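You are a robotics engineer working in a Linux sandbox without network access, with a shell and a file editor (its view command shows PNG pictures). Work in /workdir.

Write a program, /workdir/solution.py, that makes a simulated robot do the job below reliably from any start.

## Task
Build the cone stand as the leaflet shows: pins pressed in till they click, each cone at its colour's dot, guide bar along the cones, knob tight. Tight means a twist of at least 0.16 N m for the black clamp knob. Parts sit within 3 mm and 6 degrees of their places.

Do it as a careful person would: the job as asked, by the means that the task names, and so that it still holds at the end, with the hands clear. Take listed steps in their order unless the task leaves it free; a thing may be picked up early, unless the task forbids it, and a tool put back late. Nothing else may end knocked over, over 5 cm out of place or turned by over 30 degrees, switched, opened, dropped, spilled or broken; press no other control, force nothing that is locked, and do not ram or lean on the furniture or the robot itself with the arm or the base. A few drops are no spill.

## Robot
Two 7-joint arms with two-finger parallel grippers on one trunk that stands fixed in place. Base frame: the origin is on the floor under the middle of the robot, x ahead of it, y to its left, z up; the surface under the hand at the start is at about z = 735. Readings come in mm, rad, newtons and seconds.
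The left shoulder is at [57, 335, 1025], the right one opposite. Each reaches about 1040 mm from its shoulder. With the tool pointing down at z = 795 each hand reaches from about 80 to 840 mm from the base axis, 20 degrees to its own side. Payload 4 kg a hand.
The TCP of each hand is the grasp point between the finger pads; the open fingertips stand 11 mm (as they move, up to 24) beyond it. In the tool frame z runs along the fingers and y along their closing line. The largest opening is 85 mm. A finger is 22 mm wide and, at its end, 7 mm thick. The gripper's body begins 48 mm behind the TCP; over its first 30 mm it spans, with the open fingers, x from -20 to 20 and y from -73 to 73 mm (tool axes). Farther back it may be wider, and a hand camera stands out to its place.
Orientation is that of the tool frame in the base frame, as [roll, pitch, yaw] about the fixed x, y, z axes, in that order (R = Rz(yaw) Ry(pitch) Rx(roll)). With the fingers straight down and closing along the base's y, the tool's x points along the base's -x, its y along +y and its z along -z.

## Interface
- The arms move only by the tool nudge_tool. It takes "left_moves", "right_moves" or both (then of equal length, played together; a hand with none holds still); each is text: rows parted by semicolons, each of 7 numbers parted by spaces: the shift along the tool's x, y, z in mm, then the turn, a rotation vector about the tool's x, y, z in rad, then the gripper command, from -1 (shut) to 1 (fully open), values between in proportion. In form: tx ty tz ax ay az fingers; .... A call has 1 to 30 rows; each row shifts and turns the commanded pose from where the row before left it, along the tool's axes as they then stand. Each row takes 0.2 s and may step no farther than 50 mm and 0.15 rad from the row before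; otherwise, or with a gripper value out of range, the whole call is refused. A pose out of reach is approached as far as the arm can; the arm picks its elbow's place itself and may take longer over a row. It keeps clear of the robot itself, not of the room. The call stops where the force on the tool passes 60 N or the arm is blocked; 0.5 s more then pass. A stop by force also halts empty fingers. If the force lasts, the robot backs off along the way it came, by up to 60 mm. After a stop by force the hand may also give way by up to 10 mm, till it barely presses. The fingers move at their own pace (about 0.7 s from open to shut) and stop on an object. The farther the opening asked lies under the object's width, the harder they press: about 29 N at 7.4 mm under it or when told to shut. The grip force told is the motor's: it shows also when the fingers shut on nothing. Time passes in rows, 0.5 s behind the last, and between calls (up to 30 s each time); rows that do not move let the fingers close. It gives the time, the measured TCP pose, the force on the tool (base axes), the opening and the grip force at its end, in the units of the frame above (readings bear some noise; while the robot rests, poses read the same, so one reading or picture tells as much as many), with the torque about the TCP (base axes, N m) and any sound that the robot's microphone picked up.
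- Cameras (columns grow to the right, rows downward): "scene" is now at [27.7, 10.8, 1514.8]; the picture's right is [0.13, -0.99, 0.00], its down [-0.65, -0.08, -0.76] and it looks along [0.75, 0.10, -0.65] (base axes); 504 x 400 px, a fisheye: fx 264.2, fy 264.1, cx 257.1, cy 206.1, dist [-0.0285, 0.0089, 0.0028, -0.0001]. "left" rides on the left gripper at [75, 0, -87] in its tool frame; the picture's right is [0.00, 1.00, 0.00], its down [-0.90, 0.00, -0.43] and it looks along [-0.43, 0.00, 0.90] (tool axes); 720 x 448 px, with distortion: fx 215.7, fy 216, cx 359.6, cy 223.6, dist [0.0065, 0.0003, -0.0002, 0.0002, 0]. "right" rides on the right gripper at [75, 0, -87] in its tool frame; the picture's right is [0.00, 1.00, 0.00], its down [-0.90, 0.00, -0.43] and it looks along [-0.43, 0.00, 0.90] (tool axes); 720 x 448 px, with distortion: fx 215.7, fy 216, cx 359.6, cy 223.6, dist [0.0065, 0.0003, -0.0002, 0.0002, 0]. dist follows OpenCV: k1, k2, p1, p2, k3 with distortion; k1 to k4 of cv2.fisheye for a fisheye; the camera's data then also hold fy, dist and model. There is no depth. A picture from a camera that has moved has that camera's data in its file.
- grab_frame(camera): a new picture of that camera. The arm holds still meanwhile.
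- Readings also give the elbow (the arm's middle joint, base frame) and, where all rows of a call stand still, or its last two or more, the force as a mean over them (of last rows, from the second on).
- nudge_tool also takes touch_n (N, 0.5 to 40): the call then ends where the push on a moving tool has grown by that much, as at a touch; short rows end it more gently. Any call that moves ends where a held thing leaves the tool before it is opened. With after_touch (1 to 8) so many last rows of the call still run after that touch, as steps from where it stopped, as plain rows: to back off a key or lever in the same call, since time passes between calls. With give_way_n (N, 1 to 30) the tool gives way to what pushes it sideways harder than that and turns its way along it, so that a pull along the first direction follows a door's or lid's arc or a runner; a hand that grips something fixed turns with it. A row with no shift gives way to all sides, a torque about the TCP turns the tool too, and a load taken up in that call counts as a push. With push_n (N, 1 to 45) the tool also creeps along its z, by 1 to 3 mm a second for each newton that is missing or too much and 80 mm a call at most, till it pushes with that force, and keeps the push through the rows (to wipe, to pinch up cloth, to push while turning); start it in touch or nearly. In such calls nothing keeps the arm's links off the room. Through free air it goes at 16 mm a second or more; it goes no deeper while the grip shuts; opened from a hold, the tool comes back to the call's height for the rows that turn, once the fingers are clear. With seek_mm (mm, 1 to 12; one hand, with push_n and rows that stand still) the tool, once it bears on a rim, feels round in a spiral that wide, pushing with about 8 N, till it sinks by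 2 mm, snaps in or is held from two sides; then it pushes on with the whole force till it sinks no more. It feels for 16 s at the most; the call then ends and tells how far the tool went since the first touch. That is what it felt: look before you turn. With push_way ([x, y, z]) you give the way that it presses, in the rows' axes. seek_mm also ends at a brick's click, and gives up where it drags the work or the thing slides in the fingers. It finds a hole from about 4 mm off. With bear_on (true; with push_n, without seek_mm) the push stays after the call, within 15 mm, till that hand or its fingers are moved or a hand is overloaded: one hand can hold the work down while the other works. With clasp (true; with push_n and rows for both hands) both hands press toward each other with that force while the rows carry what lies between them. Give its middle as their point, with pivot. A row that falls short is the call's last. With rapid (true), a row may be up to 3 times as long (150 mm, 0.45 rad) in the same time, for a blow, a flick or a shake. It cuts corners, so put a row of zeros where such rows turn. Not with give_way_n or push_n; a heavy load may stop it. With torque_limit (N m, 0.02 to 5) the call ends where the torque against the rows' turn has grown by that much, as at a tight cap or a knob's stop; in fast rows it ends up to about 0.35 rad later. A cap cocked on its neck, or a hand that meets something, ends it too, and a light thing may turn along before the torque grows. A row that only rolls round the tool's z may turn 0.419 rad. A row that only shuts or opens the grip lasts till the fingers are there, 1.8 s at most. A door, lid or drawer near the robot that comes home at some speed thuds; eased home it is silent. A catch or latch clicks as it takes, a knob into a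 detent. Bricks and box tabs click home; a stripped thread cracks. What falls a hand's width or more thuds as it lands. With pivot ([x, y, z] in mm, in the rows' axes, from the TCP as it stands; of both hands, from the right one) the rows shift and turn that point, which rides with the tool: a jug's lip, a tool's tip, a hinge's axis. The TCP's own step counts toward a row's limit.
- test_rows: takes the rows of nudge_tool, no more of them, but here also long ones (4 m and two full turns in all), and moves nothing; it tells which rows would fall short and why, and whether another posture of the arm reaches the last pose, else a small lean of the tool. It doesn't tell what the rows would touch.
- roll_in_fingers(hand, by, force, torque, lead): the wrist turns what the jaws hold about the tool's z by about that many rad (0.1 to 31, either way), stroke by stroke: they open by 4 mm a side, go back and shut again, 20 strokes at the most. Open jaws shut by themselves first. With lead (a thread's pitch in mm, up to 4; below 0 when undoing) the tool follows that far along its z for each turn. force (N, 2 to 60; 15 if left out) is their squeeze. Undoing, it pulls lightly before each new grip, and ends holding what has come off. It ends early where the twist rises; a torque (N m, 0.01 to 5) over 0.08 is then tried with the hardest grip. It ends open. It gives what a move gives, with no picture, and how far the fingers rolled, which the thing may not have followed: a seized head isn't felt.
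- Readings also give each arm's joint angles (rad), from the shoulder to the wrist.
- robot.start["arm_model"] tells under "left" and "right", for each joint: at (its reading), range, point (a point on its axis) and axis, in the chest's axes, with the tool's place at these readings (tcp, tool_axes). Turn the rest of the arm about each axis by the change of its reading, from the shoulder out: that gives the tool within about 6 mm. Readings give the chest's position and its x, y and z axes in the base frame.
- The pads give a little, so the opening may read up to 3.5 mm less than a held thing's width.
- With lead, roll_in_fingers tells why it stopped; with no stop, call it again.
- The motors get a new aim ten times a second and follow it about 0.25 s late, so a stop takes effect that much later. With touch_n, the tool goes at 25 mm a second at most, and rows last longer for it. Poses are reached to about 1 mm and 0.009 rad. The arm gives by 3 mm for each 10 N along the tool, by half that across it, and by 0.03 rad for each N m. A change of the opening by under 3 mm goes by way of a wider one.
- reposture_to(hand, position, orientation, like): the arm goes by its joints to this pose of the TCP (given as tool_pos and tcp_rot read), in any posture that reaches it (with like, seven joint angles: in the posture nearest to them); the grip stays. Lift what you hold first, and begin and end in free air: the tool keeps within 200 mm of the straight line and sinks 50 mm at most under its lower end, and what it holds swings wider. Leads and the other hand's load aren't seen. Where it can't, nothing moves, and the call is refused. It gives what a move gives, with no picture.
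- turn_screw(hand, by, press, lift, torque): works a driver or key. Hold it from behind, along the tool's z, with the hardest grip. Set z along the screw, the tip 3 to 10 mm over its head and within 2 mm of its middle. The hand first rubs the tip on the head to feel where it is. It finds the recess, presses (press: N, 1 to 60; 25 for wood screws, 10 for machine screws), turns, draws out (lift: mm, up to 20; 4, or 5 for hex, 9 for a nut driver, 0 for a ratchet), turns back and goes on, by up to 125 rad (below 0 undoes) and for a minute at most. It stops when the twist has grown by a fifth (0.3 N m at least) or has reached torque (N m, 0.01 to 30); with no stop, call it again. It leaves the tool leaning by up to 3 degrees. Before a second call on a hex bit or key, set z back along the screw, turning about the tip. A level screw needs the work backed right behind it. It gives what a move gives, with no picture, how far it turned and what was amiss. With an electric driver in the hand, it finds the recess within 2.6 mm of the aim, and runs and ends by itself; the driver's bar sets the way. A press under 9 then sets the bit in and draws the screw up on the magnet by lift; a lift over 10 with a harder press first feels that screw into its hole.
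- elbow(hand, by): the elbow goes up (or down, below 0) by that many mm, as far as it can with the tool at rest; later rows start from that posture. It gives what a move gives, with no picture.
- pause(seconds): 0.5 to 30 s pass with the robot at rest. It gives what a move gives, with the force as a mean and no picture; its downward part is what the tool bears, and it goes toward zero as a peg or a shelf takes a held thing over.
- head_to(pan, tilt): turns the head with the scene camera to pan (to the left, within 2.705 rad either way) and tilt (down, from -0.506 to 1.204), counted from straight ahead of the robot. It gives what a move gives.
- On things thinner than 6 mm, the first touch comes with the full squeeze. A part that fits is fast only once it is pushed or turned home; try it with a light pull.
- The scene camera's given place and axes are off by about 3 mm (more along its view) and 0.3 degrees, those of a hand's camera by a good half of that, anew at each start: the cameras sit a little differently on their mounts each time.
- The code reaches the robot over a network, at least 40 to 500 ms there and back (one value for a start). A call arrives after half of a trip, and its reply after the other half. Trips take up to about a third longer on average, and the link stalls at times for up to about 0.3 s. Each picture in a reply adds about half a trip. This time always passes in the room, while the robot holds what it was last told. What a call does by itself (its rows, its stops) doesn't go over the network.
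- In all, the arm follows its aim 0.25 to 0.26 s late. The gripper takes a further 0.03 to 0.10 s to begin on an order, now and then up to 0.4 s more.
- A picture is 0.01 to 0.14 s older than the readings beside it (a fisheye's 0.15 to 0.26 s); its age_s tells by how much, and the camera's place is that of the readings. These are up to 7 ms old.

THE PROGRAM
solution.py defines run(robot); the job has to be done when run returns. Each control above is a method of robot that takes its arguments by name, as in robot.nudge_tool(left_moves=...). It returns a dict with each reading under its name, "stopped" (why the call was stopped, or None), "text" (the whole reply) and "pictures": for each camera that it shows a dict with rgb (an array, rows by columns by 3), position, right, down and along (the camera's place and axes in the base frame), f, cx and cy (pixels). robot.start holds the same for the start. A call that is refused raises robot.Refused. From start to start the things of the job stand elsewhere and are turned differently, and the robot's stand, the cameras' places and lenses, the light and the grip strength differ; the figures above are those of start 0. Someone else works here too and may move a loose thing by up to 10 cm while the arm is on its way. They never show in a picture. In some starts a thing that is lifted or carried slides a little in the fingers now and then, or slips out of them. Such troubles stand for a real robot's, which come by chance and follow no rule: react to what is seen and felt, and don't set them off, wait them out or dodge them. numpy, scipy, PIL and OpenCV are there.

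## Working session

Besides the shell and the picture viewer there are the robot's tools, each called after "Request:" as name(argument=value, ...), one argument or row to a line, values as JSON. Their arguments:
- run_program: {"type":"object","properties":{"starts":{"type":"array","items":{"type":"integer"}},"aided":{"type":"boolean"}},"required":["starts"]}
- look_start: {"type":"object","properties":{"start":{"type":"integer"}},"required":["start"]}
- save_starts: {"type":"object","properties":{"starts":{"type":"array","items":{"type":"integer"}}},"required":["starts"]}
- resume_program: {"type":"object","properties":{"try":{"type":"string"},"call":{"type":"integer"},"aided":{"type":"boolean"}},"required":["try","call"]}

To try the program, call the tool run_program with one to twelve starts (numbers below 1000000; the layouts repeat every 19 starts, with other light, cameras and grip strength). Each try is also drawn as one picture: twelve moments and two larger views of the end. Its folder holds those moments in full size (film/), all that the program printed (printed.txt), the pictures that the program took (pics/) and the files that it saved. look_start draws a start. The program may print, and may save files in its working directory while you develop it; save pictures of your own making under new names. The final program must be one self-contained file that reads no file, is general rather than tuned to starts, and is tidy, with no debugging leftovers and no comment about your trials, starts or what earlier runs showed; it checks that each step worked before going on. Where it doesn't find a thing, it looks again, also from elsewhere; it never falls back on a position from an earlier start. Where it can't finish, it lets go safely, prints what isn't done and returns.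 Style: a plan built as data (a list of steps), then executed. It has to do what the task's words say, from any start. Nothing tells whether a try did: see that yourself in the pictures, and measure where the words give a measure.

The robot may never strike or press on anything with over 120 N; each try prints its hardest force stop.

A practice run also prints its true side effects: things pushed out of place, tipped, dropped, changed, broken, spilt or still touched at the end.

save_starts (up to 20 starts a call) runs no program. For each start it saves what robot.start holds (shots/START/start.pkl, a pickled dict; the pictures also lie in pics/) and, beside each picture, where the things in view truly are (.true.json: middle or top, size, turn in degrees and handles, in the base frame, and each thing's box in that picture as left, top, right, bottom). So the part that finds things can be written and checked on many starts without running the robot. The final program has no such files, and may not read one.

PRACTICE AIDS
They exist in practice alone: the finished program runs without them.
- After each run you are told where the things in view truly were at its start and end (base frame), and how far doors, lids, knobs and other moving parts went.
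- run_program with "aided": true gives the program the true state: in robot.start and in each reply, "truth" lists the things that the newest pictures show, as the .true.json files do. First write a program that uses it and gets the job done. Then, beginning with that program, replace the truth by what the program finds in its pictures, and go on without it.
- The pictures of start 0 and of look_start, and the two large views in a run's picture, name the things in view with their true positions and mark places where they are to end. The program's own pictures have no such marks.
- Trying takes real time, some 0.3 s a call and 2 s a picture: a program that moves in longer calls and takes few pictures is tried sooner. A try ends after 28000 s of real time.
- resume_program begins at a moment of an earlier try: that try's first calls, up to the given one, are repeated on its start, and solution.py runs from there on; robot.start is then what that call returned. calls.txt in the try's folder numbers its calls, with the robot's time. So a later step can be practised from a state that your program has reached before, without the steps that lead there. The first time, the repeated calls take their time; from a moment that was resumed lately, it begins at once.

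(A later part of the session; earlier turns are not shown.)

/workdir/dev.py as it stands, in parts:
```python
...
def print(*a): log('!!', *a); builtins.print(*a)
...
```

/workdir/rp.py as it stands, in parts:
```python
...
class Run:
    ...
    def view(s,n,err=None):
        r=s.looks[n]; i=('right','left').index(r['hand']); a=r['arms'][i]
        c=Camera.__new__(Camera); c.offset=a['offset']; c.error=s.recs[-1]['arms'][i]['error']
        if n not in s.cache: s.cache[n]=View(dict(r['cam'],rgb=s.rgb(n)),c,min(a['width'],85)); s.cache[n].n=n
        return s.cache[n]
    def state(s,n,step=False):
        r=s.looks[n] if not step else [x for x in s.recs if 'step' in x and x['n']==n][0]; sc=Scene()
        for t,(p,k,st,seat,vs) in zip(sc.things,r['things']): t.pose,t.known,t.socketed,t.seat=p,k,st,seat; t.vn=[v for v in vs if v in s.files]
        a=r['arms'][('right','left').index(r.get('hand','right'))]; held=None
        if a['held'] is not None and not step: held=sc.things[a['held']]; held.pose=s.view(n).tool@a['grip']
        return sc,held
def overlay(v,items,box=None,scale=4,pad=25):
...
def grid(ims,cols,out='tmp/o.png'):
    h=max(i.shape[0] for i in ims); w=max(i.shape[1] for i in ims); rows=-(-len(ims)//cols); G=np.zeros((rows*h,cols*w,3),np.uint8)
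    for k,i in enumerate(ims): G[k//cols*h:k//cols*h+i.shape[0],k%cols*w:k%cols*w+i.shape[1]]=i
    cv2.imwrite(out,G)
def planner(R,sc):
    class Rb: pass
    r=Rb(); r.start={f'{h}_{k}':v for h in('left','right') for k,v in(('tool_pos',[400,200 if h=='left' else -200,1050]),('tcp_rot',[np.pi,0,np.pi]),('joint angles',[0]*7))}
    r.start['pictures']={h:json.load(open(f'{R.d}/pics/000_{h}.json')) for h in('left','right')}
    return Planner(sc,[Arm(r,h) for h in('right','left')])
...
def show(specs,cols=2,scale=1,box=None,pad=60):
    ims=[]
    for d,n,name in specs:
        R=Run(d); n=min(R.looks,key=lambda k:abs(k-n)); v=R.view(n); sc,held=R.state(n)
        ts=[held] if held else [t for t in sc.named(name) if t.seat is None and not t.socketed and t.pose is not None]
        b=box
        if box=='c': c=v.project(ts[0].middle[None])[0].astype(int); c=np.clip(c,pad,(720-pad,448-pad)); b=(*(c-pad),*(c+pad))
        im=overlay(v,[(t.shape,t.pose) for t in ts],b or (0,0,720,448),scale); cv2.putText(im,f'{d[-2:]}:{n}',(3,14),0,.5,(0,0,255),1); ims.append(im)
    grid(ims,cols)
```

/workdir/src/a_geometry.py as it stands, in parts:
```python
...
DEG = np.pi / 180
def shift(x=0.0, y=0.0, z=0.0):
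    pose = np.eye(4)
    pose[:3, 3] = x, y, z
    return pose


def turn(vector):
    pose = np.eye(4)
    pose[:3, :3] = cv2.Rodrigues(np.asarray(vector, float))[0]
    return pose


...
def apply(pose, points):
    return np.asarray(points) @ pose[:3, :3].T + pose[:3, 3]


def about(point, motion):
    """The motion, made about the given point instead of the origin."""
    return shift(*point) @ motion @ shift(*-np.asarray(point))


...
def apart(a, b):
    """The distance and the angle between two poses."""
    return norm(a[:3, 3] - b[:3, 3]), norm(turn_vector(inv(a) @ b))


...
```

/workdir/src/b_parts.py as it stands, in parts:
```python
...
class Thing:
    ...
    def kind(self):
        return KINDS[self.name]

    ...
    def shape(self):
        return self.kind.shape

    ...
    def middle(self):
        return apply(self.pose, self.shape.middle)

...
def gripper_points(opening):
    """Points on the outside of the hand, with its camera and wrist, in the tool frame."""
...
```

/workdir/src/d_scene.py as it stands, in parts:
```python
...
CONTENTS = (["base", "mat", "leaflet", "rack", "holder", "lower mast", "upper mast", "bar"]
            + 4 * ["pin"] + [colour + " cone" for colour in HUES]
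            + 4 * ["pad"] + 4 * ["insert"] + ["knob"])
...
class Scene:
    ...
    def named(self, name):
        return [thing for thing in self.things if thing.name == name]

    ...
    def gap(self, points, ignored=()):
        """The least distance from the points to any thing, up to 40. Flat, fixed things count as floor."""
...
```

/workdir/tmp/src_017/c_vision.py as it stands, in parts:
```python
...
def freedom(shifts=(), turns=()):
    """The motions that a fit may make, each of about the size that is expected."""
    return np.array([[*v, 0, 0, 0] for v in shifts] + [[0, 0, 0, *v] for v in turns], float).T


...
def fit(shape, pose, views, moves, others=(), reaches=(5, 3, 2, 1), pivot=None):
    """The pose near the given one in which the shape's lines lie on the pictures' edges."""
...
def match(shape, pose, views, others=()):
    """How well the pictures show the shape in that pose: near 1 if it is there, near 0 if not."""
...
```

```bash
cd /workdir; cat st.sh lv.sh; cat tmp/b4.py; cat t8.py; cat t7.py
```

```text
#!/bin/bash
# st.sh RUN 'step title' N [exclude]: first N log lines from that step on
awk -v t="== $2" 'index($0,t)==1{f=1} f' runs/$1/log.txt | grep -v -E "${4:-repost}" | sed -e 's/stopped in row/STOP/; s/ (right hand)//; s/ (left hand)//; s/: the force on the tool changed//; s/  */ /g' | cut -c1-${W:-170} | head -$3
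#!/bin/bash
# lv.sh RUN 'step' : that step's log from the drill on, condensed
W=${W:-140} ./st.sh $1 "$2" 900 'repost|look (l|r)|confirm_base' | awk 'NR>1&&/^== /{exit} /slipped|slid to/{f=1} f' | uniq | grep -v "g85\|rows2 .* g[1-9]\|touch_n=8" | sed -e 's/touch_n=4.5 //; s/first_move/fm/; s/!![^:]*:/!!/' | head -${3:-70}
exec(open('rp.py').read())
R=Run('017_start70')
ns=[n for n in sorted(R.looks) if n<=460][-3:]
sc,_=R.state(ns[-1]); k=sc.named('knob')[0]; print(k.known,k.middle,ns)
V=[R.view(n) for n in ns]; c=k.middle; S=Search(V,c-110,c+110)
true=R.state(483)[0].named('knob')[0].pose
print(sc.score(k,true,V),[v.outline(k.shape,true,sc.others(k))[2] for v in V])
P=sc.proposals(k,S); print([ (i,apply(p,k.shape.middle).round().tolist(),round(tilt(p)/DEG)) for i,p in enumerate(P) if norm(apply(p,k.shape.middle)-c)<25])
for p,s in sc.candidates(k,S)[:6]: print(apply(p,k.shape.middle),round(tilt(p)/DEG),round(s,2))
grid([overlay(v,[(k.shape,true),(k.shape,k.pose)],pad=50,scale=3) for v in V],3)
# offline planner test with random dropped poses:  python - SEED N [names] < t8.py
exec(open('rp.py').read())
import os
cv2.setNumThreads(1)
ds={}
for d in sorted(glob.glob('runs/01[5-7]*')):
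    if 'built' in open(d+'/printed.txt').read() if os.path.exists(d+'/printed.txt') else 0: ds[int(d.split('start')[1])%19]=d
def dense(shape):
    P=[]
    for s in shape.solids:
        e=s.edges[:,:3]; a,b=e[e[:,2]==s.ends[0]],e[e[:,2]==s.ends[1]]
        for z in np.linspace(*s.ends,int((s.ends[1]-s.ends[0])/4)+2):
            k=np.interp(z,s.ends,s.radii)/s.radii[0] if hasattr(s,'radii') else 1; P.append(a*(k,k,0)+Z*z)
    return np.vstack(P)
def dropped(sc,t,spot,rng):
    D=dense(t.shape)
    for _ in range(200):
        xy=spot[:2]+rng.normal(0,35,2); yaw=rng.uniform(0,2*np.pi); rest=rng.choice(t.kind.rests); best=None
        if t.name=='bar': yaw=heading(t.pose)+rng.normal(0,.1); xy=spot[:2]+rng.normal(0,10,2)
        if xy[0]<sc.mat.pose[0,3]-195: continue
        for dt in range(-30,31,3):
            p=shift(*xy)@turn(Z*yaw)@turn(X*(rest+dt)*DEG)@shift(*-t.shape.middle); q=apply(p,D); z=(sc.floor(q)-q[:,2]).max()
            if best is None or z<best[0]-.01: best=z,shift(z=z)@p
        q=apply(best[1],D)
        if sc.gap(q,[t,sc.base])>0 and sc.in_bounds(q): return best[1]
def trial(seed,names,verbose=False):
    rng=np.random.default_rng(seed); d=ds[rng.choice(sorted(ds))]; R=Run(d)
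    kind=rng.choice(names); steps=[s for s in PLAN if s.action is Fitter.install and kind in s.arguments[0]]; st=steps[rng.integers(len(steps))]
    S={r['step']:r for r in R.recs if 'step' in r}; r=S[st.title]; sc,_=R.state(r['n'],True)
    name,place,h=st.arguments; spot=sc.target(shift(r['dots'].get(place,place),0,h))[:3,3]
    st=[s for s in steps if s.arguments[0]==name][-1]; r=S[st.title]; sc,_=R.state(r['n'],True)
    name,place,h=st.arguments; goal=sc.target(shift(r['dots'].get(place,place),0,h))
    t=[t for t in sc.named(name) if t.loose][0]; at='target' if rng.random()<.5 and name!='bar' else 'source'
    pose=dropped(sc,t,spot if at=='target' else t.middle,rng)
    if pose is None: return
    t.pose,t.known,t.socketed=pose,True,False
    f=Fitter.__new__(Fitter); f.scene=sc; f.planner=planner(R,sc); f.arms=f.planner.arms
    for a,x in zip(f.arms,r['arms']): a.aim=x['aim']
    Arm.jump=lambda a,g:setattr(a,'aim',g)
    L=[f"{seed} {d[5:]} {name} {at} {apply(inv(sc.base.pose),t.middle).round()} t{tilt(pose)/DEG:.0f}"]; t0=time.time(); globals().update(F=f,T=t,GOAL=goal)
    try:
        for _ in range(8):
            o,gl=f.planner.next_to_move([t],goal)
            m=f.planner.first_move(o,gl); g,stage=m.grasp,m.stage; a=g.arm
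            a.opening=g.opening; f.travel(a,g.hover); a.held=o; a.grip=inv(g.pose)@o.pose
            seen=a.grip; x,_,z=apply(seen,Z*o.kind.hold); a.grip=shift(x,0,z)@turn(Y*np.arctan2(seen[0,2],seen[2,2]))@shift(z=-o.kind.hold)
            L.append(f"{o.name if o is not t else ''}{m.cost:.0f}{'s' if stage is not None else ''}")
            g2=f.planner.delivery(a,goal if stage is None else stage,o.kind.entry+HOVER if stage is None else 30)
            if g2 is None: L.append('nodelivery'); stage=f.planner.resting_place(a); g2=f.planner.delivery(a,stage,30)
            f.travel(a,g2.hover); o.pose=g2.pose@a.grip; a.held=None
            if stage is None: break
        else: L.append('LOOP')
    except Trouble as e: L.append(f'TROUBLE {e}')
    print(*L,f'[{time.time()-t0:.0f}s]',flush=True)
ALL=['pin','pad','insert','cone','lower mast','upper mast','bar','knob']
if sys.argv[1:]:
    for seed in range(int(sys.argv[1]),int(sys.argv[1])+int(sys.argv[2])): trial(seed,sys.argv[3:] or ALL)
# offline planner test on the survey data sets
import time,sys
exec(open('solution.py').read())
from ds import *
np.set_printoptions(precision=1,suppress=True,linewidth=200)
P=pickle.load(open('tmp/poses.pkl','rb'))
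class R: pass
_route=Planner.route
def route(p,arm,goal):
    try: return _route(p,arm,goal)
    except Trouble:
        print('   from',arm.aim[:3,3],arm.aim[:3,2],arm.posture(arm.aim),'to',goal[:3,3],goal[:3,2],arm.posture(goal),arm.held and arm.held.name)
        _s=Planner.slack
        def slack(p,arm,stops): r=_s(p,arm,stops); print('     ',round(r,1),[(s[:3,3].round().tolist(),arm.posture(s) is not None) for s in stops[1:-1]]); return r
        Planner.slack=slack
        try: _route(p,arm,goal)
        finally: Planner.slack=_s
Planner.route=route
for d in [d for d in sorted(P) if not sys.argv[1:] or d[-2:] in sys.argv[1:]]:
    D=pickle.load(open(d+'/data.pkl','rb')); r=R(); r.start=D['start']; r.start['pictures']={h:json.load(open(f'{d}/pics/000_{h}.json')) for h in('left','right')}
    f=Fitter(r); sc=f.scene; f.dots={'yellow': -135, 'green': -55, 'red': 55, 'blue': 135}
    for t,p in zip(sc.things,P[d]): t.pose=p; t.known=True; t.socketed=t.name in('pin','lower mast','upper mast')
    N=[0]
    def jump(a,g): a.aim=g; N[0]+=1; assert alike(a.pose_at(a.posture(g)),g,.01,.001)
    Arm.jump=jump
    print(d,sc.base.middle); t0=time.time()
    for st in PLAN:
        if st.action is not Fitter.install: continue
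        name,place,h=st.arguments; seat=shift(f.dots.get(place,place),0,h); goal=sc.target(seat)
        try:
          for _ in range(5):
            t,gl=f.planner.next_to_move([t for t in sc.named(name) if t.loose],goal)
            m=f.planner.first_move(t,gl); c,g,stage=m.cost,m.grasp,m.stage; a=g.arm
            a.opening=t.kind.width+PLAY; f.travel(a,g.hover); a.held=t; a.grip=inv(g.pose)@t.pose
            g2=f.planner.delivery(a,goal if stage is None else stage,t.kind.entry+HOVER if stage is None else 30); f.travel(a,g2.hover)
            t1,t2=(angle_between(x.pose[:3,2],-Z)/DEG for x in(g,g2))
            if c>8 or stage is not None or max(t1,t2)>13: print('  ',st.title,t.name,t.middle,round(tilt(t.pose)/DEG),a.side,round(c,1),round(g.cost,1),round(g2.cost,1),'tilts',round(t1),round(t2),'' if stage is None else f'stage {stage[:3,3]} {stage[:3,2]}')
            t.pose=g2.pose@a.grip; a.held=None; t.socketed=False
            f.move(a,a.within_reach(shift(z=max(approach(t),t.kind.entry+HOVER))@g2.pose))
            if stage is None: t.seat=seat; break
        except Trouble as e: print('  TROUBLE',st.title,e); [setattr(a,'held',None) for a in f.arms]
    print('  jumps',N[0],round(time.time()-t0))
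```

```bash
cd /workdir; for d in runs/0*; do if [ -f $d/log.txt ] && ! grep -q DRILL $d/log.txt; then s=$(grep -h -E '^!!.*(slipped|slid to)' $d/log.txt | sed -e 's/.*: the //; s/ slipped.*//; s/ has slid.*/*/' | tr '\n' ','); n=$(grep -c '^==' $d/log.txt); [ -n "$s" ] && echo "${d#runs/}($n): $s"; fi; done | tr '\n' ' '; echo; ls runs | wc -l
```

```text
011_start31(6): red cone, 013_start45(19): red cone, 014_start51(15): red cone, 014_start62(25): pin,pad,pad,insert, 015_start59(22): insert, 015_start63(24): green cone, 015_start67(24): insert, 015_start72(24): pad, 016_start59(24): red cone, 016_start60(24): green cone*, 016_start64(24): blue cone, 016_start74(24): lower mast,bar, 016_start75(24): insert, 017_start50(6): pin, 017_start70(22): insert, 
72
```

```bash
cd /workdir; cat > tmp/c1.py <<'E'
exec(open('rp.py').read())
import re
for d in sorted(glob.glob('runs/018*')):
    R=Run(d); L=open(d+'/log.txt').read().split('\n'); n=0
    for l in L:
        m=re.match(r'\s+(\d+) ',l)
        if m: n=int(m[1])
        if l.startswith('!!') and 'slipped' in l:
            name=re.search('the (.*) slipped',l.split(':')[-1])[1]
            ns=[k for k in sorted(R.looks) if k>n][:3]
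            sc,_=R.state(ns[0]); t=[t for t in sc.named(name) if not t.known]
            if not t: continue
            t=t[-1]
            tr={}
            for k in [k for k in sorted(R.looks) if k>n][:15]:
                for x in R.looks[k]['truth']:
                    if name in x['name'] and x['name'] not in tr: tr[x['name']]=x
            known=[o.middle for o in sc.named(name) if o.known]
            tr=[x for x in tr.values() if all(norm(x['centre']-k)>8 for k in known)]
            print(d[-2:],name,ns,t.middle.round(),[(x['centre'],x['tilt'],x['yaw']) for x in tr])
E
python - < tmp/c1.py
```

```text
20 pin [55, 57, 59] [462. -89. 841.] []
20 lower mast [123, 125, 127] [ 460. -407.  920.] [([460.0, -407.0, 817.0], 0, -92.0)]
20 upper mast [184, 186, 188] [ 587. -207.  921.] [([586.0, -207.0, 797.0], 0, -87.0)]
22 pin [52, 54, 56] [360.   9. 840.] []
22 lower mast [216, 218, 220] [ 412. -231.  919.] [([413.0, -231.0, 795.0], 0, -88.0)]
24 pin [58, 60, 62] [264. 111. 902.] []
24 lower mast [116, 118, 120] [394. -54. 919.] [([395.0, -54.0, 795.0], 0, -96.0)]
24 yellow cone [234, 236, 238] [ 482. -156.  913.] []
26 pin [57, 59, 61] [407.  40. 902.] []
26 pin [193, 195, 197] [409.  79. 902.] []
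26 lower mast [357, 359, 361] [ 363. -252.  919.] [([365.0, -252.0, 804.0], 0, -90.0)]
26 upper mast [400, 402, 404] [ 366. -200.  881.] [([367.0, -139.0, 765.0], 99, 90.0)]
26 knob [521, 523, 525] [ 445. -133.  875.] []
31 pin [82, 84, 86] [407. -34. 903.] []
31 lower mast [225, 227, 229] [ 455. -277.  919.] [([501.0, -237.0, 750.0], 90, -28.0)]
31 lower mast [338, 340, 342] [ 385. -121.  781.] [([383.0, -120.0, 750.0], 90, 45.0)]
31 upper mast [397, 399, 401] [ 460. -234.  921.] [([458.0, -233.0, 797.0], 0, -90.0)]
35 pin [55, 57, 59] [520. -86. 902.] []
35 lower mast [183, 185, 187] [ 525. -179.  919.] [([526.0, -179.0, 795.0], 0, -88.0)]
38 pin [55, 57, 59] [459. -84. 840.] []
38 lower mast [93, 95, 97] [ 567. -225.  919.] [([625.0, -225.0, 770.0], 90, -91.0)]
51 pin [59, 61, 63] [310. 168. 902.] []
51 lower mast [99, 101, 103] [360. -78. 919.] [([367.0, -142.0, 750.0], 90, -109.0)]
51 upper mast [146, 148, 150] [309. -99. 880.] [([341.0, -35.0, 759.0], 106, 89.0)]
```

```bash
cd /workdir; grep -n "Fupper\|find upper mast True" runs/018_start51/log.txt | tail -2; awk '/find upper mast True .*t106/{f=1} f' runs/018_start51/log.txt | grep -v 'repost' | sed -e 's/  */ /g' | cut -c1-190 | head -32
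```

```text
632:  find upper mast True [340.8 -35.3 759.3] t106.3 h-90.7 ERR [-0.2 -0.3  0.3] t106 h89.0 0.54
 find upper mast True [340.8 -35.3 759.3] t106.3 h-90.7 ERR [-0.2 -0.3 0.3] t106 h89.0 0.54
 first_move upper mast [340.8 -35.3 759.3] 15.8 right z[-0.7 -5.2 -8.5] x[ 2.5 8.2 -5.2]
 first_move upper mast [340.8 -35.3 759.3] 15.8 right z[-0.7 -5.2 -8.5] x[ 2.5 8.2 -5.2]
 533 +24.8 r rows2 [0. 0. 0.] g28 @[377.1 -35.5 853. ] F[ 0.2 -0.1 -0.7] w28.4/0.1 
 537 look right
 confirm upper mast True [340.7 -35.4 759.3] t106.2 h-88.0 ERR [-0.3 -0.4 0.3] t106 h89.0 0.53
 first_move upper mast [340.7 -35.4 759.3] 15.6 right z[-0.6 -5.2 -8.5] x[ 2.6 8.2 -5.2]
 539 +4.0 r rows15 [30.6 0. 50.5] g28 touch_n=4.5 @[344.7 -15.3 769.7] F[0.1 0.8 0.2] w28.4/0.0 
 540 look right
 confirm upper mast True [341. -35.3 759.2] t106.3 h-86.5 ERR [-0. -0.3 0.2] t106 h89.0 0.63
 541 +11.0 r rows2 [0. 0. 0.] g0 @[345.8 -14.9 770.1] F[0.2 0.3 1.2] w14.3/38.7 
 542 +3.2 r rows12 [-30.4 5.1 -50.2] g0 touch_n=8.0 @[344.5 -13.6 828.7] F[-0.5 -0.1 -0.5] w14.3/38.5 
 549 look right
 held_pose upper mast d[0. 0. 0.] 0.0 0.31>0.31 [489.8 138.9 932. ] t0.1 h-89.9 ERR [-0.2 -3.1 1. ] t3 h-90.0
 confirm_base True [489.5 139.7 751. ] t0.0 h-89.9 ERR [-0.5 -0.3 0. ] t0 h-90.0 0.00 top [489.7 139.7 802. ] t0.0 h-90.1 ERR [-0.3 -0.3 0. ] t0 h0.0 sway [ 0.2 -0. ]
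 550 +3.2 r rows13 [-43.5 0. 11.6] g0 touch_n=4.5 @[489.5 124.9 928.9] F[ 1.3 -0.6 1.8] w14.3/38.8 stopped in row 9 (right hand): the force on the tool changed
 lower (0, 0) h13.4 miss [-0.2 1.2]
 551 +1.6 r rows4 [18.7 0.2 -6. ] g0 touch_n=8.0 @[489.7 122.3 949.1] F[-0.1 0. -0.1] w14.3/38.9 
 552 +2.6 r rows13 [-43.8 0. 10.2] g0 touch_n=4.5 @[489.8 122.7 928.9] F[-0.4 -0.5 0.4] w14.3/39.1 stopped in row 9 (right hand): the force on the tool changed
 lower (-1, 0) h13.4 miss [ 0.1 -1.1]
 553 +1.6 r rows4 [19.2 -0.1 -3.9] g0 touch_n=8.0 @[489.6 123.8 948.3] F[ 0.2 0.3 -0.5] w14.3/38.9 
 554 +2.6 r rows13 [-43.5 -1.3 11.5] g0 touch_n=4.5 @[487.7 123.7 929. ] F[ 0.4 -0.4 1. ] w14.3/38.4 stopped in row 9 (right hand): the force on the tool changed
 lower (0, -1) h13.5 miss [-2. -0.]
 555 +1.5 r rows4 [18.9 2. -4.8] g0 touch_n=8.0 @[490.5 123.9 948.2] F[-0.3 0. 0.3] w14.3/39.3 
 556 +2.6 r rows13 [-43.5 1.3 11.5] g0 touch_n=4.5 @[492.7 124.4 929.1] F[-0.3 -1.1 0.6] w14.3/38.4 stopped in row 9 (right hand): the force on the tool changed
 lower (0, 1) h13.7 miss [3.1 0.9]
 557 +1.6 r rows4 [18.6 -3. -5.4] g0 touch_n=8.0 @[489. 122.7 948.2] F[ 0.6 -0.1 -0.7] w14.3/39.1 
 558 +2.6 r rows13 [-43.2 -0.1 12.6] g0 touch_n=4.5 @[489. 124.4 928.7] F[-0.2 0.4 0.4] w14.3/38.7 stopped in row 9 (right hand): the force on the tool changed
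 lower (1, 0) h13.3 miss [-0.4 0.8]
 559 +1.6 r rows4 [19. 0.8 -5.6] g0 touch_n=8.0 @[488.7 123.8 948.1] F[-0.7 0.5 -0.3] w14.3/38.8 
 560 +2.6 r rows13 [-43.8 -1.5 10.2] g0 touch_n=4.5 @[488.6 123.1 928.8] F[0.4 0.4 0.7] w14.3/38.9 stopped in row 9 (right hand): the force on the tool changed
 lower (-1, -1) h13.4 miss [-1. -0.5]
```

```bash
cd /workdir; awk '/find pin True \[50[56]/{f=1} f' runs/018_start31/log.txt | grep -v 'repost' | sed -e 's/  */ /g' | cut -c1-190 | head -24
```

```text
 find pin True [505.7 297.7 747. ] t90.0 0.62
 first_move pin [505.7 297.7 747. ] 9.5 left z[ 0. -6.7 -7.4] x[-0. 7.4 -6.7]
 first_move pin [505.7 297.7 747. ] 9.5 left z[ 0. -6.7 -7.4] x[-0. 7.4 -6.7]
 118 +15.5 l rows2 [0. 0. 0.] g26 @[455. 369.2 955.3] F[0.5 0.3 0.2] w26.1/0.0 
 121 look left
 confirm pin True [505.9 297.6 747. ] t90.0 0.51
 first_move pin [505.9 297.6 747. ] 9.5 left z[ 0. -6.7 -7.4] x[-0. 7.4 -6.7]
 122 +7.1 l rows10 [26.7 0.1 29.7] g26 touch_n=4.5 @[505.7 323.2 768.2] F[ 0.5 0.2 -0.3] w26.1/0.1 
 123 look left
 confirm pin True [505.7 298.2 746.9] t90.0 0.59
 124 +4.9 l rows2 [0. 0. 0.] g0 @[505.7 323.1 768.6] F[-0.3 -0.9 -0.1] w12.0/32.2 
 125 +2.1 l rows8 [-26.7 0. -29.7] g0 touch_n=8.0 @[505.7 323.1 807.2] F[ 0. 0.7 -0.3] w11.9/32.3 
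 130 look left
 held_pose pin d[0. 0. 0.] 0.0 0.49>0.49 [ 590. -115.3 817.7] t0.2
 confirm_base True [589.8 -59.7 751. ] t0.0 h-89.9 ERR [-0.2 0.3 0. ] t0 h-90.0 0.89
 132 +2.3 l rows13 [-34.1 0. 30.8] g0 touch_n=4.5 @[575.1 -99.9 822.4] F[0.9 0.2 0.5] w11.9/32.8 stopped in row 9 (left hand): the force on the tool changed 
 lower (0, 0) h13.3 miss [0.2 0. ]
 133 +1.6 l rows5 [ 15. 0. -14.2] g0 touch_n=8.0 @[ 573.9 -100. 843.1] F[ 0.9 0.3 -0.6] w11.9/32.4 
 134 +2.3 l rows13 [-34.9 0. 30. ] g0 touch_n=4.5 @[574.3 -98.7 822.2] F[ 0.5 -0.3 0.4] w11.9/32.9 stopped in row 9 (left hand): the force on the tool changed 
 lower (-1, 0) h13.3 miss [-0.1 0.9]
 135 +1.6 l rows5 [ 16.2 0.3 -13.1] g0 touch_n=8.0 @[ 574.6 -100.6 843.2] F[-0.6 -0.4 -0.7] w11.9/32.9 
 136 +2.4 l rows13 [-34.3 -1.2 30.7] g0 touch_n=4.5 @[575.9 -99.6 822.3] F[1.1 0.2 0.9] w11.9/33.2 stopped in row 9 (left hand): the force on the tool changed 
 lower (0, -1) h13.4 miss [ 1.4 -0.3]
 137 +1.5 l rows5 [ 15. 0.9 -14.3] g0 touch_n=8.0 @[573.6 -99.6 843.1] F[-1. -0.4 -0.1] w11.9/33.2 
```

```bash
cd /workdir; cat > tmp/c2.py <<'E'
exec(open('rp.py').read())
ims=[]
for d in sorted(glob.glob('runs/01[4-8]*')):
    R=Run(d)
    for n,r in sorted(R.looks.items()):
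        a=r['arms'][('right','left').index(r['hand'])]
        if a['held'] is None or CONTENTS[a['held']] not in('pin','lower mast','upper mast'): continue
        pitch=np.arctan2(a['grip'][0,2],-a['grip'][2,2])/DEG
        if abs(pitch)<8: continue
        sc,t=R.state(n); v=R.view(n); x,y,z=v.tool[:3,:3].T; pivot=Z*t.kind.hold
        ps=[fit(t.shape,about(apply(t.pose,pivot),turn(s*y))@t.pose,[v],freedom([2*x,0.3*y,2*z],[0.05*y]),(),(3,2,1,1),pivot) for s in(-.1,-.05,0,.05,.1)]
        p=max(ps,key=lambda p:match(t.shape,p,[v]))
        tr=[q for q in r['truth'] if t.name in q['name']]
        e=lambda p:(v.tool[:3,:3].T@(apply(p,t.shape.middle)-tr[0]['centre'])) if tr else ''
        print(d[5:],n,t.name,round(pitch),f"{match(t.shape,t.pose,[v]):.2f}>{match(t.shape,p,[v]):.2f}",'foot',v.tool[:3,:3].T@(p-t.pose)[:3,3],round(apart(p,t.pose)[1]/DEG,1),e(t.pose),e(p))
        im=overlay(v,[(t.shape,t.pose),(t.shape,p)],(310,200,410,440),2); cv2.putText(im,f'{d[-2:]}:{n}',(3,14),0,.5,(0,0,255),1); ims.append(im)
grid(ims[:18],9)
E
python - < tmp/c2.py
```

```text
014_start50 409 upper mast 31 0.17>0.38 foot [ 1.7 -0.   1. ] 3.1 [ -2.2  -0.4 -32.9] [ -3.1  -0.4 -33.5]
014_start62 138 pin 90 -0.06>0.02 foot [-0.6  0.   3.4] 4.5  
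014_start62 157 pin 75 0.16>0.21 foot [-1.4  0.  -3.9] 4.9  
014_start62 463 lower mast -12 0.14>0.17 foot [-3.8 -0.   0.1] 2.6 [-1.2  0.2 -0.4] [-2.6  0.2 -0.8]
015_start58 87 pin 12 0.31>0.41 foot [3.8 0.1 1.9] 3.5  
016_start74 376 lower mast -129 0.56>0.75 foot [0.1 0.3 1.4] 0.6 [-0.4 -0.6 -1.1] [-0.6 -0.3 -0.2]
016_start74 398 lower mast -24 0.62>0.63 foot [-1.   0.1  0.8] 0.3 [ 0.2 -0.6 -0.2] [-0.6 -0.5  0.5]
016_start81 340 lower mast -12 0.36>0.42 foot [-12.9  -0.1   2.2] 7.8 [-0.3  0.6 -0.1] [-6.   0.4  1. ]
017_start100 339 lower mast -12 0.36>0.38 foot [-6.1 -0.1  1.3] 3.9 [ 0.   0.2 -0.8] [-2.4  0.1 -0.2]
017_start50 617 pin -90 0.60>0.68 foot [-1.8  0.1  5.7] 4.0  
018_start20 75 pin -90 0.43>0.43 foot [-0.1 -0.   3.1] 2.7  
018_start20 100 pin 48 0.48>0.63 foot [-3.2  0.2 -3.2] 3.2  
018_start26 445 upper mast -48 0.51>0.57 foot [-0.1  0.2 -0.6] 1.6 [ 0.5  0.7 -0.1] [-0.6  0.9  0.4]
018_start31 104 pin 89 0.34>0.41 foot [-1.1 -0.   2.3] 1.4  
018_start31 130 pin 48 0.49>0.59 foot [-2.4  0.3 -2.8] 3.3  
018_start31 159 pin 48 0.07>0.21 foot [-4.7  0.  -5.9] 7.8  
018_start31 201 pin 75 0.10>0.14 foot [2.  0.  4.8] 4.7  
018_start31 318 lower mast 75 0.64>0.71 foot [-0.4  0.3  1.3] 0.2 [-0.1  0.2 -0.9] [-0.6  0.5  0.3]
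018_start31 371 lower mast -48 0.41>0.79 foot [-3.2  0.1  3.1] 3.1 [ 1.2 -0.1 -1.4] [ 0.1 -0.  -0.5]
018_start31 373 lower mast -44 0.80>0.80 foot [ 0.2 -0.  -0.1] 0.2 [ 0.8  0.4 -0.2] [ 0.8  0.4 -0.1]
018_start35 157 pin 75 0.26>0.28 foot [1.7 0.1 3.9] 4.4  
018_start38 130 lower mast 110 0.33>0.74 foot [ 2.2  0.1 -7.6] 5.7 [ 0.9 -0.7 -0.4] [ 1.1 -0.7 -3.1]
018_start38 132 lower mast 116 0.74>0.75 foot [-0.4 -0.   0.6] 0.2 [-1.8 -0.6  3.3] [-2.  -0.6  3.7]
018_start38 150 lower mast 48 0.76>0.75 foot [-0.5 -0.  -0.1] 0.2 [-0.8 -0.7  0.1] [-1.2 -0.7  0.2]
018_start38 169 lower mast -60 0.60>0.70 foot [-1.2  0.3  2.9] 2.4 [-0.1  0.6 -0.8] [-0.2  0.9  0.2]
018_start51 119 lower mast 48 0.79>0.79 foot [-0.4  0.   0.2] 0.2 [-0.4 -0.2 -0.6] [-0.7 -0.2 -0.2]
018_start51 549 upper mast 75 0.31>0.47 foot [1.1 0.  5.5] 3.1 [ 0.2 -0.2 -3.3] [ 0.4 -0.1 -0.7]
018_start51 580 upper mast 75 0.33>0.47 foot [1.2 0.1 5.4] 3.1 [-0.6  0.3 -3.4] [-0.2  0.4 -1. ]
018_start51 617 upper mast 75 0.37>0.58 foot [ 0.4 -0.   6.1] 2.7 [-0.3  0.2 -3.3] [-0.7  0.2  0.3]
```

View /workdir/tmp/o.png

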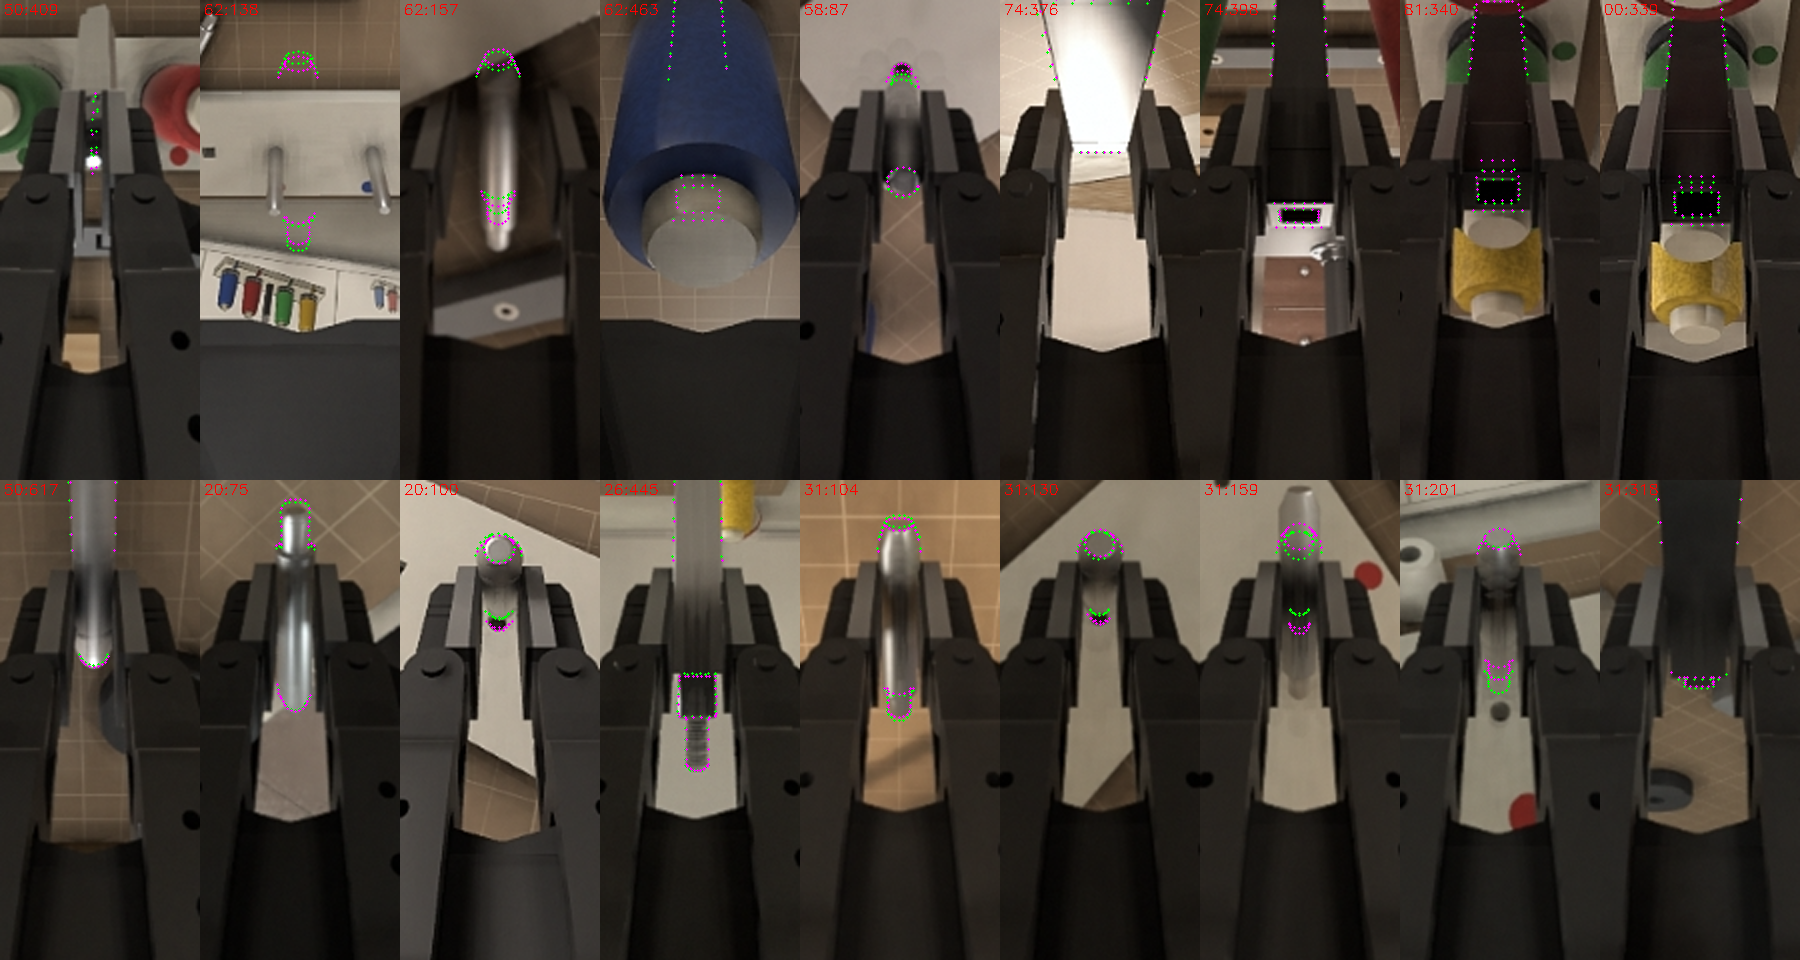

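```bash
cd /workdir; awk '/held_pose lower mast.*0.74>0.74/{f=1} f' runs/018_start38/log.txt | sed -e 's/  */ /g' | cut -c1-420 | head -60
```

```text
 held_pose lower mast d[0. 0. 0.] 0.0 0.74>0.74 [ 575.5 -470.3 780.3] t90.1 h176.4 ERR [ 0.5 -0.3 -3.7] t84 h135.0
 confirm_base True [ 640.5 -110.6 751. ] t0.0 h-90.1 ERR [ 0.5 -0.6 0. ] t0 h-90.0 0.00
 133 +3.2 r rows18 [-30.6 0. 62.9] g0 touch_n=4.5 @[ 554.2 -490.4 774.9] F[ 1.1 0.7 -0.5] w18.0/36.7 stopped in row 10 (right hand): the force on the tool change
 134 +1.2 r rows2 [0. 0. 0.] g32 @[ 554.3 -490.1 775.4] F[-0.2 -0.4 -0.1] w32.3/0.2 
 135 +2.1 r rows7 [ 13. -0.1 -28.9] g32 touch_n=8.0 @[ 555.3 -489.7 807.3] F[ 0.1 0. -0.4] w32.3/0.1 
 136 +0.9 r repost e[-0.1 -0.3 0.3] dj0.02 j7=-2.4 @[ 554.1 -490.7 818.2] F[ 0.3 0.1 -0.8] w32.3/0.0 
 137 look right
 confirm lower mast True [ 574.2 -470.8 750.4] t90.0 h-45.2 ERR [1.2 0.2 0.4] t90 h135.0 0.72
 first_move lower mast [ 574.2 -470.8 750.4] 9.5 right z[ 4.5 5. -7.4] x[-5.5 -5. -6.7]
 first_move lower mast [ 574.2 -470.8 750.4] 9.5 right z[ 4.5 5. -7.4] x[-5.5 -5. -6.7]
 138 +2.0 r repost e[ 0.5 -0.3 0.3] dj0.02 j7=-2.4 @[ 554.7 -490.7 891. ] F[1.2 0.2 0.2] w32.3/0.0 
 139 +2.9 r repost e[-0.3 0.1 -0.1] dj0.02 j7=-1.7 @[ 525.9 -455. 901.8] F[ 0. 0. -0.8] w32.3/0.1 
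 140 +2.7 r repost e[ 0.1 0.3 -0. ] dj0.02 j7=-1.0 @[ 546.5 -502.2 890.6] F[-0.9 -0.4 -0.2] w32.3/0.1 
 141 +1.4 r repost e[ 0.5 0.4 -0.1] dj0.01 j7=-0.8 @[ 546.9 -502.1 812. ] F[ 0.2 0. -0.2] w32.3/0.1 
 142 look right
 confirm lower mast True [ 574.3 -471. 750. ] t90.0 h-45.4 ERR [1.3 0. 0. ] t90 h135.0 0.60
 first_move lower mast [ 574.3 -471. 750. ] 9.5 right z[ 4.7 4.7 -7.4] x[-5.3 -5.2 -6.7]
 143 +3.6 r repost e[ 0. -0.2 0.1] dj0.08 j7=-0.7 @[ 544.5 -500.8 811.2] F[ 0.2 -1. -0.5] w32.3/0.1 
 144 +2.9 r rows11 [28.8 0. 32. ] g32 touch_n=4.5 @[ 544.2 -500.3 767.9] F[ 1. 0.4 -1.1] w32.3/0.1 
 145 look right
 confirm lower mast True [ 574.3 -470.9 750. ] t90.0 h134.8 ERR [1.3 0.1 0. ] t90 h135.0 0.37
 146 +4.6 r rows2 [0. 0. 0.] g0 @[ 544.3 -500.3 768.4] F[ 0.2 0.2 -0.4] w17.8/36.7 
 147 +2.4 r rows9 [-28.8 0.1 -32. ] g0 touch_n=8.0 @[ 544.1 -500.8 811.4] F[ 0.6 -0.9 -0.7] w17.8/36.2 
!! black mast into the base: the right hand has no free way
 148 +3.0 r repost e[-0.2 0.1 0.1] dj0.01 j7=-0.9 @[ 544.2 -500.5 892.4] F[ 0.4 0.3 -1. ] w17.8/37.4 
 REFUSED reposture_to {'hand': 'right', 'position': [640.4630023129808, -128.5181711311176, 961.0946567689747], 'orientation': [3.141592653589793, -0.8327744040033486, 1.5685196395599101], 'like': [-0.03855413931720699, 0.8109519128003302, 0.0, 1.2421995086876039, -0.882146554378727, 1.278313157966402, 1.9616385455258945]} it found no way there; nothing moved
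!! black mast into the base: the robot refused a move: it found no way there; nothing moved
 149 +1.8 r repost e[-0.5 0. -0.7] dj0.01 j7=-0.7 @[ 544.4 -500.2 797.2] F[-0.1 0. -0.7] w17.8/36.2 
 150 look right
 held_pose lower mast d[0. 0. 0.] 0.0 0.76>0.76 [ 574. -471. 779.4] t89.9 h110.5 ERR [ 1. -0. 0.4] t90 h135.0
 confirm_base True [ 640.5 -110.6 751. ] t0.0 h-90.1 ERR [ 0.5 -0.6 0. ] t0 h-90.0 0.31
 151 +3.1 r rows18 [47.1 0. 51.8] g0 touch_n=4.5 @[ 545. -501. 768.1] F[-0.4 0. 1.6] w17.8/36.9 stopped in row 10 (right hand): the force on the tool change
 152 +1.2 r rows2 [0. 0. 0.] g32 @[ 545. -500. 768.1] F[-0.2 -0.2 0.2] w32.3/0.0 
 153 +1.9 r rows6 [-20.4 0.6 -21.7] g32 touch_n=8.0 @[ 545.1 -499.1 797.9] F[ 0. 0.1 -0.8] w32.3/0.1 
 154 +0.9 r repost e[0. 0.1 0.1] dj0.02 j7=-0.7 @[ 545. -500.9 811.2] F[0.1 0. 0.2] w32.3/0.0 
 155 look right
 confirm lower mast True [ 575. -471.9 750. ] t90.0 h-45.2 ERR [1. 0.1 0. ] t90 h135.0 0.60
 first_move lower mast [ 575. -471.9 750. ] 10.3 right z[ 4.7 4.7 -7.4] x[5.3 5.2 6.7]
 first_move lower mast [ 575. -471.9 750. ] 10.3 right z[ 4.7 4.7 -7.4] x[5.3 5.2 6.7]
 156 +2.2 r repost e[ 0. -0.3 0.3] dj0.02 j7=-0.9 @[ 545. -501.3 889.9] F[-0.1 0.2 0.8] w32.3/0.1 
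 157 +9.8 r repost e[ 0.6 -0.5 0. ] dj0.03 j7=2.2 @[ 545.8 -502.1 889.6] F[ 0.2 -0.6 0.5] w32.3/0.1 
 158 +1.5 r repost e[ 0.2 -0.4 0.3] dj0.03 j7=2.4 @[ 545.4 -502. 811.3] F[ 0.8 -0.1 -0.1] w32.3/0.1 
 159 look right
 confirm lower mast True [ 573.6 -472.6 750.5] t90.0 h-45.0 ERR [-0.4 -0.6 0.5] t90 h135.0 0.60
 first_move lower mast [ 573.6 -472.6 750.5] 11.2 right z[ 3.2 3.9 -8.6] x[6.3 5.9 5. ]
 160 +5.7 r repost e[ 0.2 0.5 -0.4] dj0.03 j7=2.0 @[ 548.3 -503.2 813.1] F[ 0.1 0.7 -0.6] w32.3/0.0 
 161 +2.9 r rows11 [-21.8 0. 37.7] g32 touch_n=4.5 @[ 546.2 -501.9 770.1] F[ 0.6 -0.3 0. ] w32.3/0.2 
 162 look right
 confirm lower mast True [ 573.6 -472.7 750.5] t90.0 h-45.0 ERR [-0.4 -0.7 0.5] t90 h135.0 0.59
 163 +5.0 r rows2 [0. 0. 0.] g0 @[ 546.2 -501.9 770.5] F[0.6 0.1 0.8] w17.8/36.9 
 164 +2.4 r rows9 [ 21.7 -2.7 -37.6] g0 touch_n=8.0 @[ 545.4 -502.4 814.4] F[-0.4 -0.7 -0.2] w17.8/36.5 
 165 +1.4 r repost e[ 0.2 -0.2 0.8] dj0.01 j7=1.8 @[ 546.4 -502. 894.9] F[-0.1 -0.2 -0.6] w17.8/36.5 
 REFUSED reposture_to {'hand': 'right', 'position': [640.4590427523995, -130.25734446998393, 959.0409291346227], 'orientation': [-3.141592653589793, 1.0478240534703156, -1.573073014029883], 'like': [-0.10833045284406745, 0.8886533340535756, 0.0, 1.28022289499711, -1.0763803768218456, 1.3638881363909445, -0.996702802738529]} it found no way there; nothing moved
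!! black mast into the base: the robot refused a move: it found no way there; nothing moved
 REFUSED reposture_to {'hand': 'right', 'position': [640.4590427523995, -130.25734446998393, 959.0409291346227], 'orientation': [-3.141592653589793, 1.0478240534703156, -1.573073014029883], 'like': [-0.10833045284406745, 0.8886533340535756, 0.0, 1.28022289499711, -1.0763803768218456, 1.3638881363909445, -0.996702802738529]} it found no way there; nothing moved
!! black mast into the base: the robot refused a move: it found no way there; nothing moved
 166 +4.1 r repost e[ 0.2 -0.3 0.2] dj0.02 j7=0.9 @[ 700.9 -204.5 910.1] F[-1.2 0.2 -0.6] w17.8/36.7 
 167 +3.5 r repost e[-0.5 0.2 -0.8] dj0.04 j7=-0.0 @[605.9 241.4 892.8] F[ 0.6 -1.1 -0.9] w17.8/36.7 
 168 +1.4 r repost e[0. 0.1 0.1] dj0.04 j7=-0.1 @[606.4 241.3 799.7] F[ 0.6 0.6 -0.9] w17.8/36.9 
 169 look right
```

```bash
cd /workdir; grep -h -B3 -A3 REFUSED runs/018_start26/log.txt | sed -e 's/  */ /g' | cut -c1-520; grep -c REFUSED runs/01[3-7]*/log.txt | grep -v ':0'
```

```text
 597 +2.1 l repost e[-0.3 -0.1 0. ] dj0.12 j7=-0.7 @[ 278.5 508.7 1055. ] F[-0.1 -0.5 0.7] w31.1/23.0 
 598 +2.7 l repost e[-0. -0.2 -0.2] dj0.08 j7=-0.7 @[ 442.4 549.7 1035.2] F[ 0.8 0.7 -0.3] w31.1/22.7 
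 599 +3.0 l repost e[0.2 0.3 0.3] dj0.13 j7=-0.6 @[ 590.6 310.7 1026.1] F[0.6 0.2 0.4] w31.1/23.1 
 REFUSED reposture_to {'hand': 'left', 'position': [406.5398798690321, -13.532215556072087, 967.7571374601579], 'orientation': [-2.880081871745775, -0.7843192860122314, -1.5703879560508058], 'like': [0.4715339057072334, 0.2735081875997276, 0.0, 2.223295899517969, 1.5280276763032243, -0.5128385948636499, -0.7130604411586088]} it found no way there; nothing moved
!! knob onto the stud: the robot refused a move: it found no way there; nothing moved
 600 +4.0 l repost e[-0.2 0.5 0.6] dj0.03 j7=-0.4 @[ 586.8 52.6 1007.4] F[ 0.1 -0.4 -0.6] w31.1/22.4 
 601 +3.1 l repost e[-0.4 0.3 -0.7] dj0.02 j7=-0.2 @[ 581.3 -23.1 1010.3] F[-0.9 0.3 0.2] w31.1/23.1 
runs/013_start43/log.txt:5
runs/015_start58/log.txt:7
runs/016_start51/log.txt:1
runs/016_start64/log.txt:1
runs/016_start68/log.txt:1
```

```bash
cd /workdir; cat > tmp/c3.py <<'E'
exec(open('rp.py').read())
import re,ast
for d in ['018_start38','018_start26','015_start58','016_start51','016_start64','016_start68','013_start43']:
    R=Run(d); L=open(R.d+'/log.txt').read().split('\n'); n=0; seen=set()
    C=open(R.d+'/calls.txt').read().split('\n')
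    for i,l in enumerate(L):
        m=re.match(r'\s+(\d+) ',l)
        if m: n=int(m[1]); last=l
        if 'REFUSED' in l:
            k=ast.literal_eval(l[l.index('{'):l.index('}')+1])
            key=(n,tuple(np.round(k['position'])))
            if key in seen: continue
            seen.add(key)
            ln=max(x for x in R.looks if x<=n); sc,held=R.state(ln); P=planner(R,sc); a=P.arms[k['hand']=='left']
            g=shift(*k['position']); g[:3,:3]=Rotation.from_euler('xyz',k['orientation']).as_matrix()
            print(d,n,k['hand'],re.search(r'@\[.*?\]',last)[0] if '@' in last else '', '->',g[:3,3],np.array(k['like']),'gap',round(sc.gap(apply(g,gripper_points(30)),[held]),1),l[l.index('}')+1:])
E
python - < tmp/c3.py; sed -n '146,152p' runs/018_start38/calls.txt | cut -c1-400
```

```text
018_start38 148 right @[ 544.2 -500.5  892.4] -> [ 640.5 -128.5  961.1] [-0.   0.8  0.   1.2 -0.9  1.3  2. ] gap 40.0  it found no way there; nothing moved
018_start38 165 right @[ 546.4 -502.   894.9] -> [ 640.5 -130.3  959. ] [-0.1  0.9  0.   1.3 -1.1  1.4 -1. ] gap 40.0  it found no way there; nothing moved
018_start26 599 left @[ 590.6  310.7 1026.1] -> [406.5 -13.5 967.8] [ 0.5  0.3  0.   2.2  1.5 -0.5 -0.7] gap 40.0  it found no way there; nothing moved
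015_start58 142 left @[412.8 235.8 797.9] -> [413.1 235.2 889.6] [ 0.   0.2  0.   2.3 -0.8  0.4  1.5] gap 40.0  it found no way there; nothing moved
146 398.8 s nudge_tool
147 401.2 s nudge_tool
148 404.2 s reposture_to
149 406.0 s reposture_to
150 406.1 s grab_frame
151 409.1 s nudge_tool
152 410.3 s nudge_toolTraceback (most recent call last):
  File "<stdin>", line 11, in <module>
KeyError: 'position'
```

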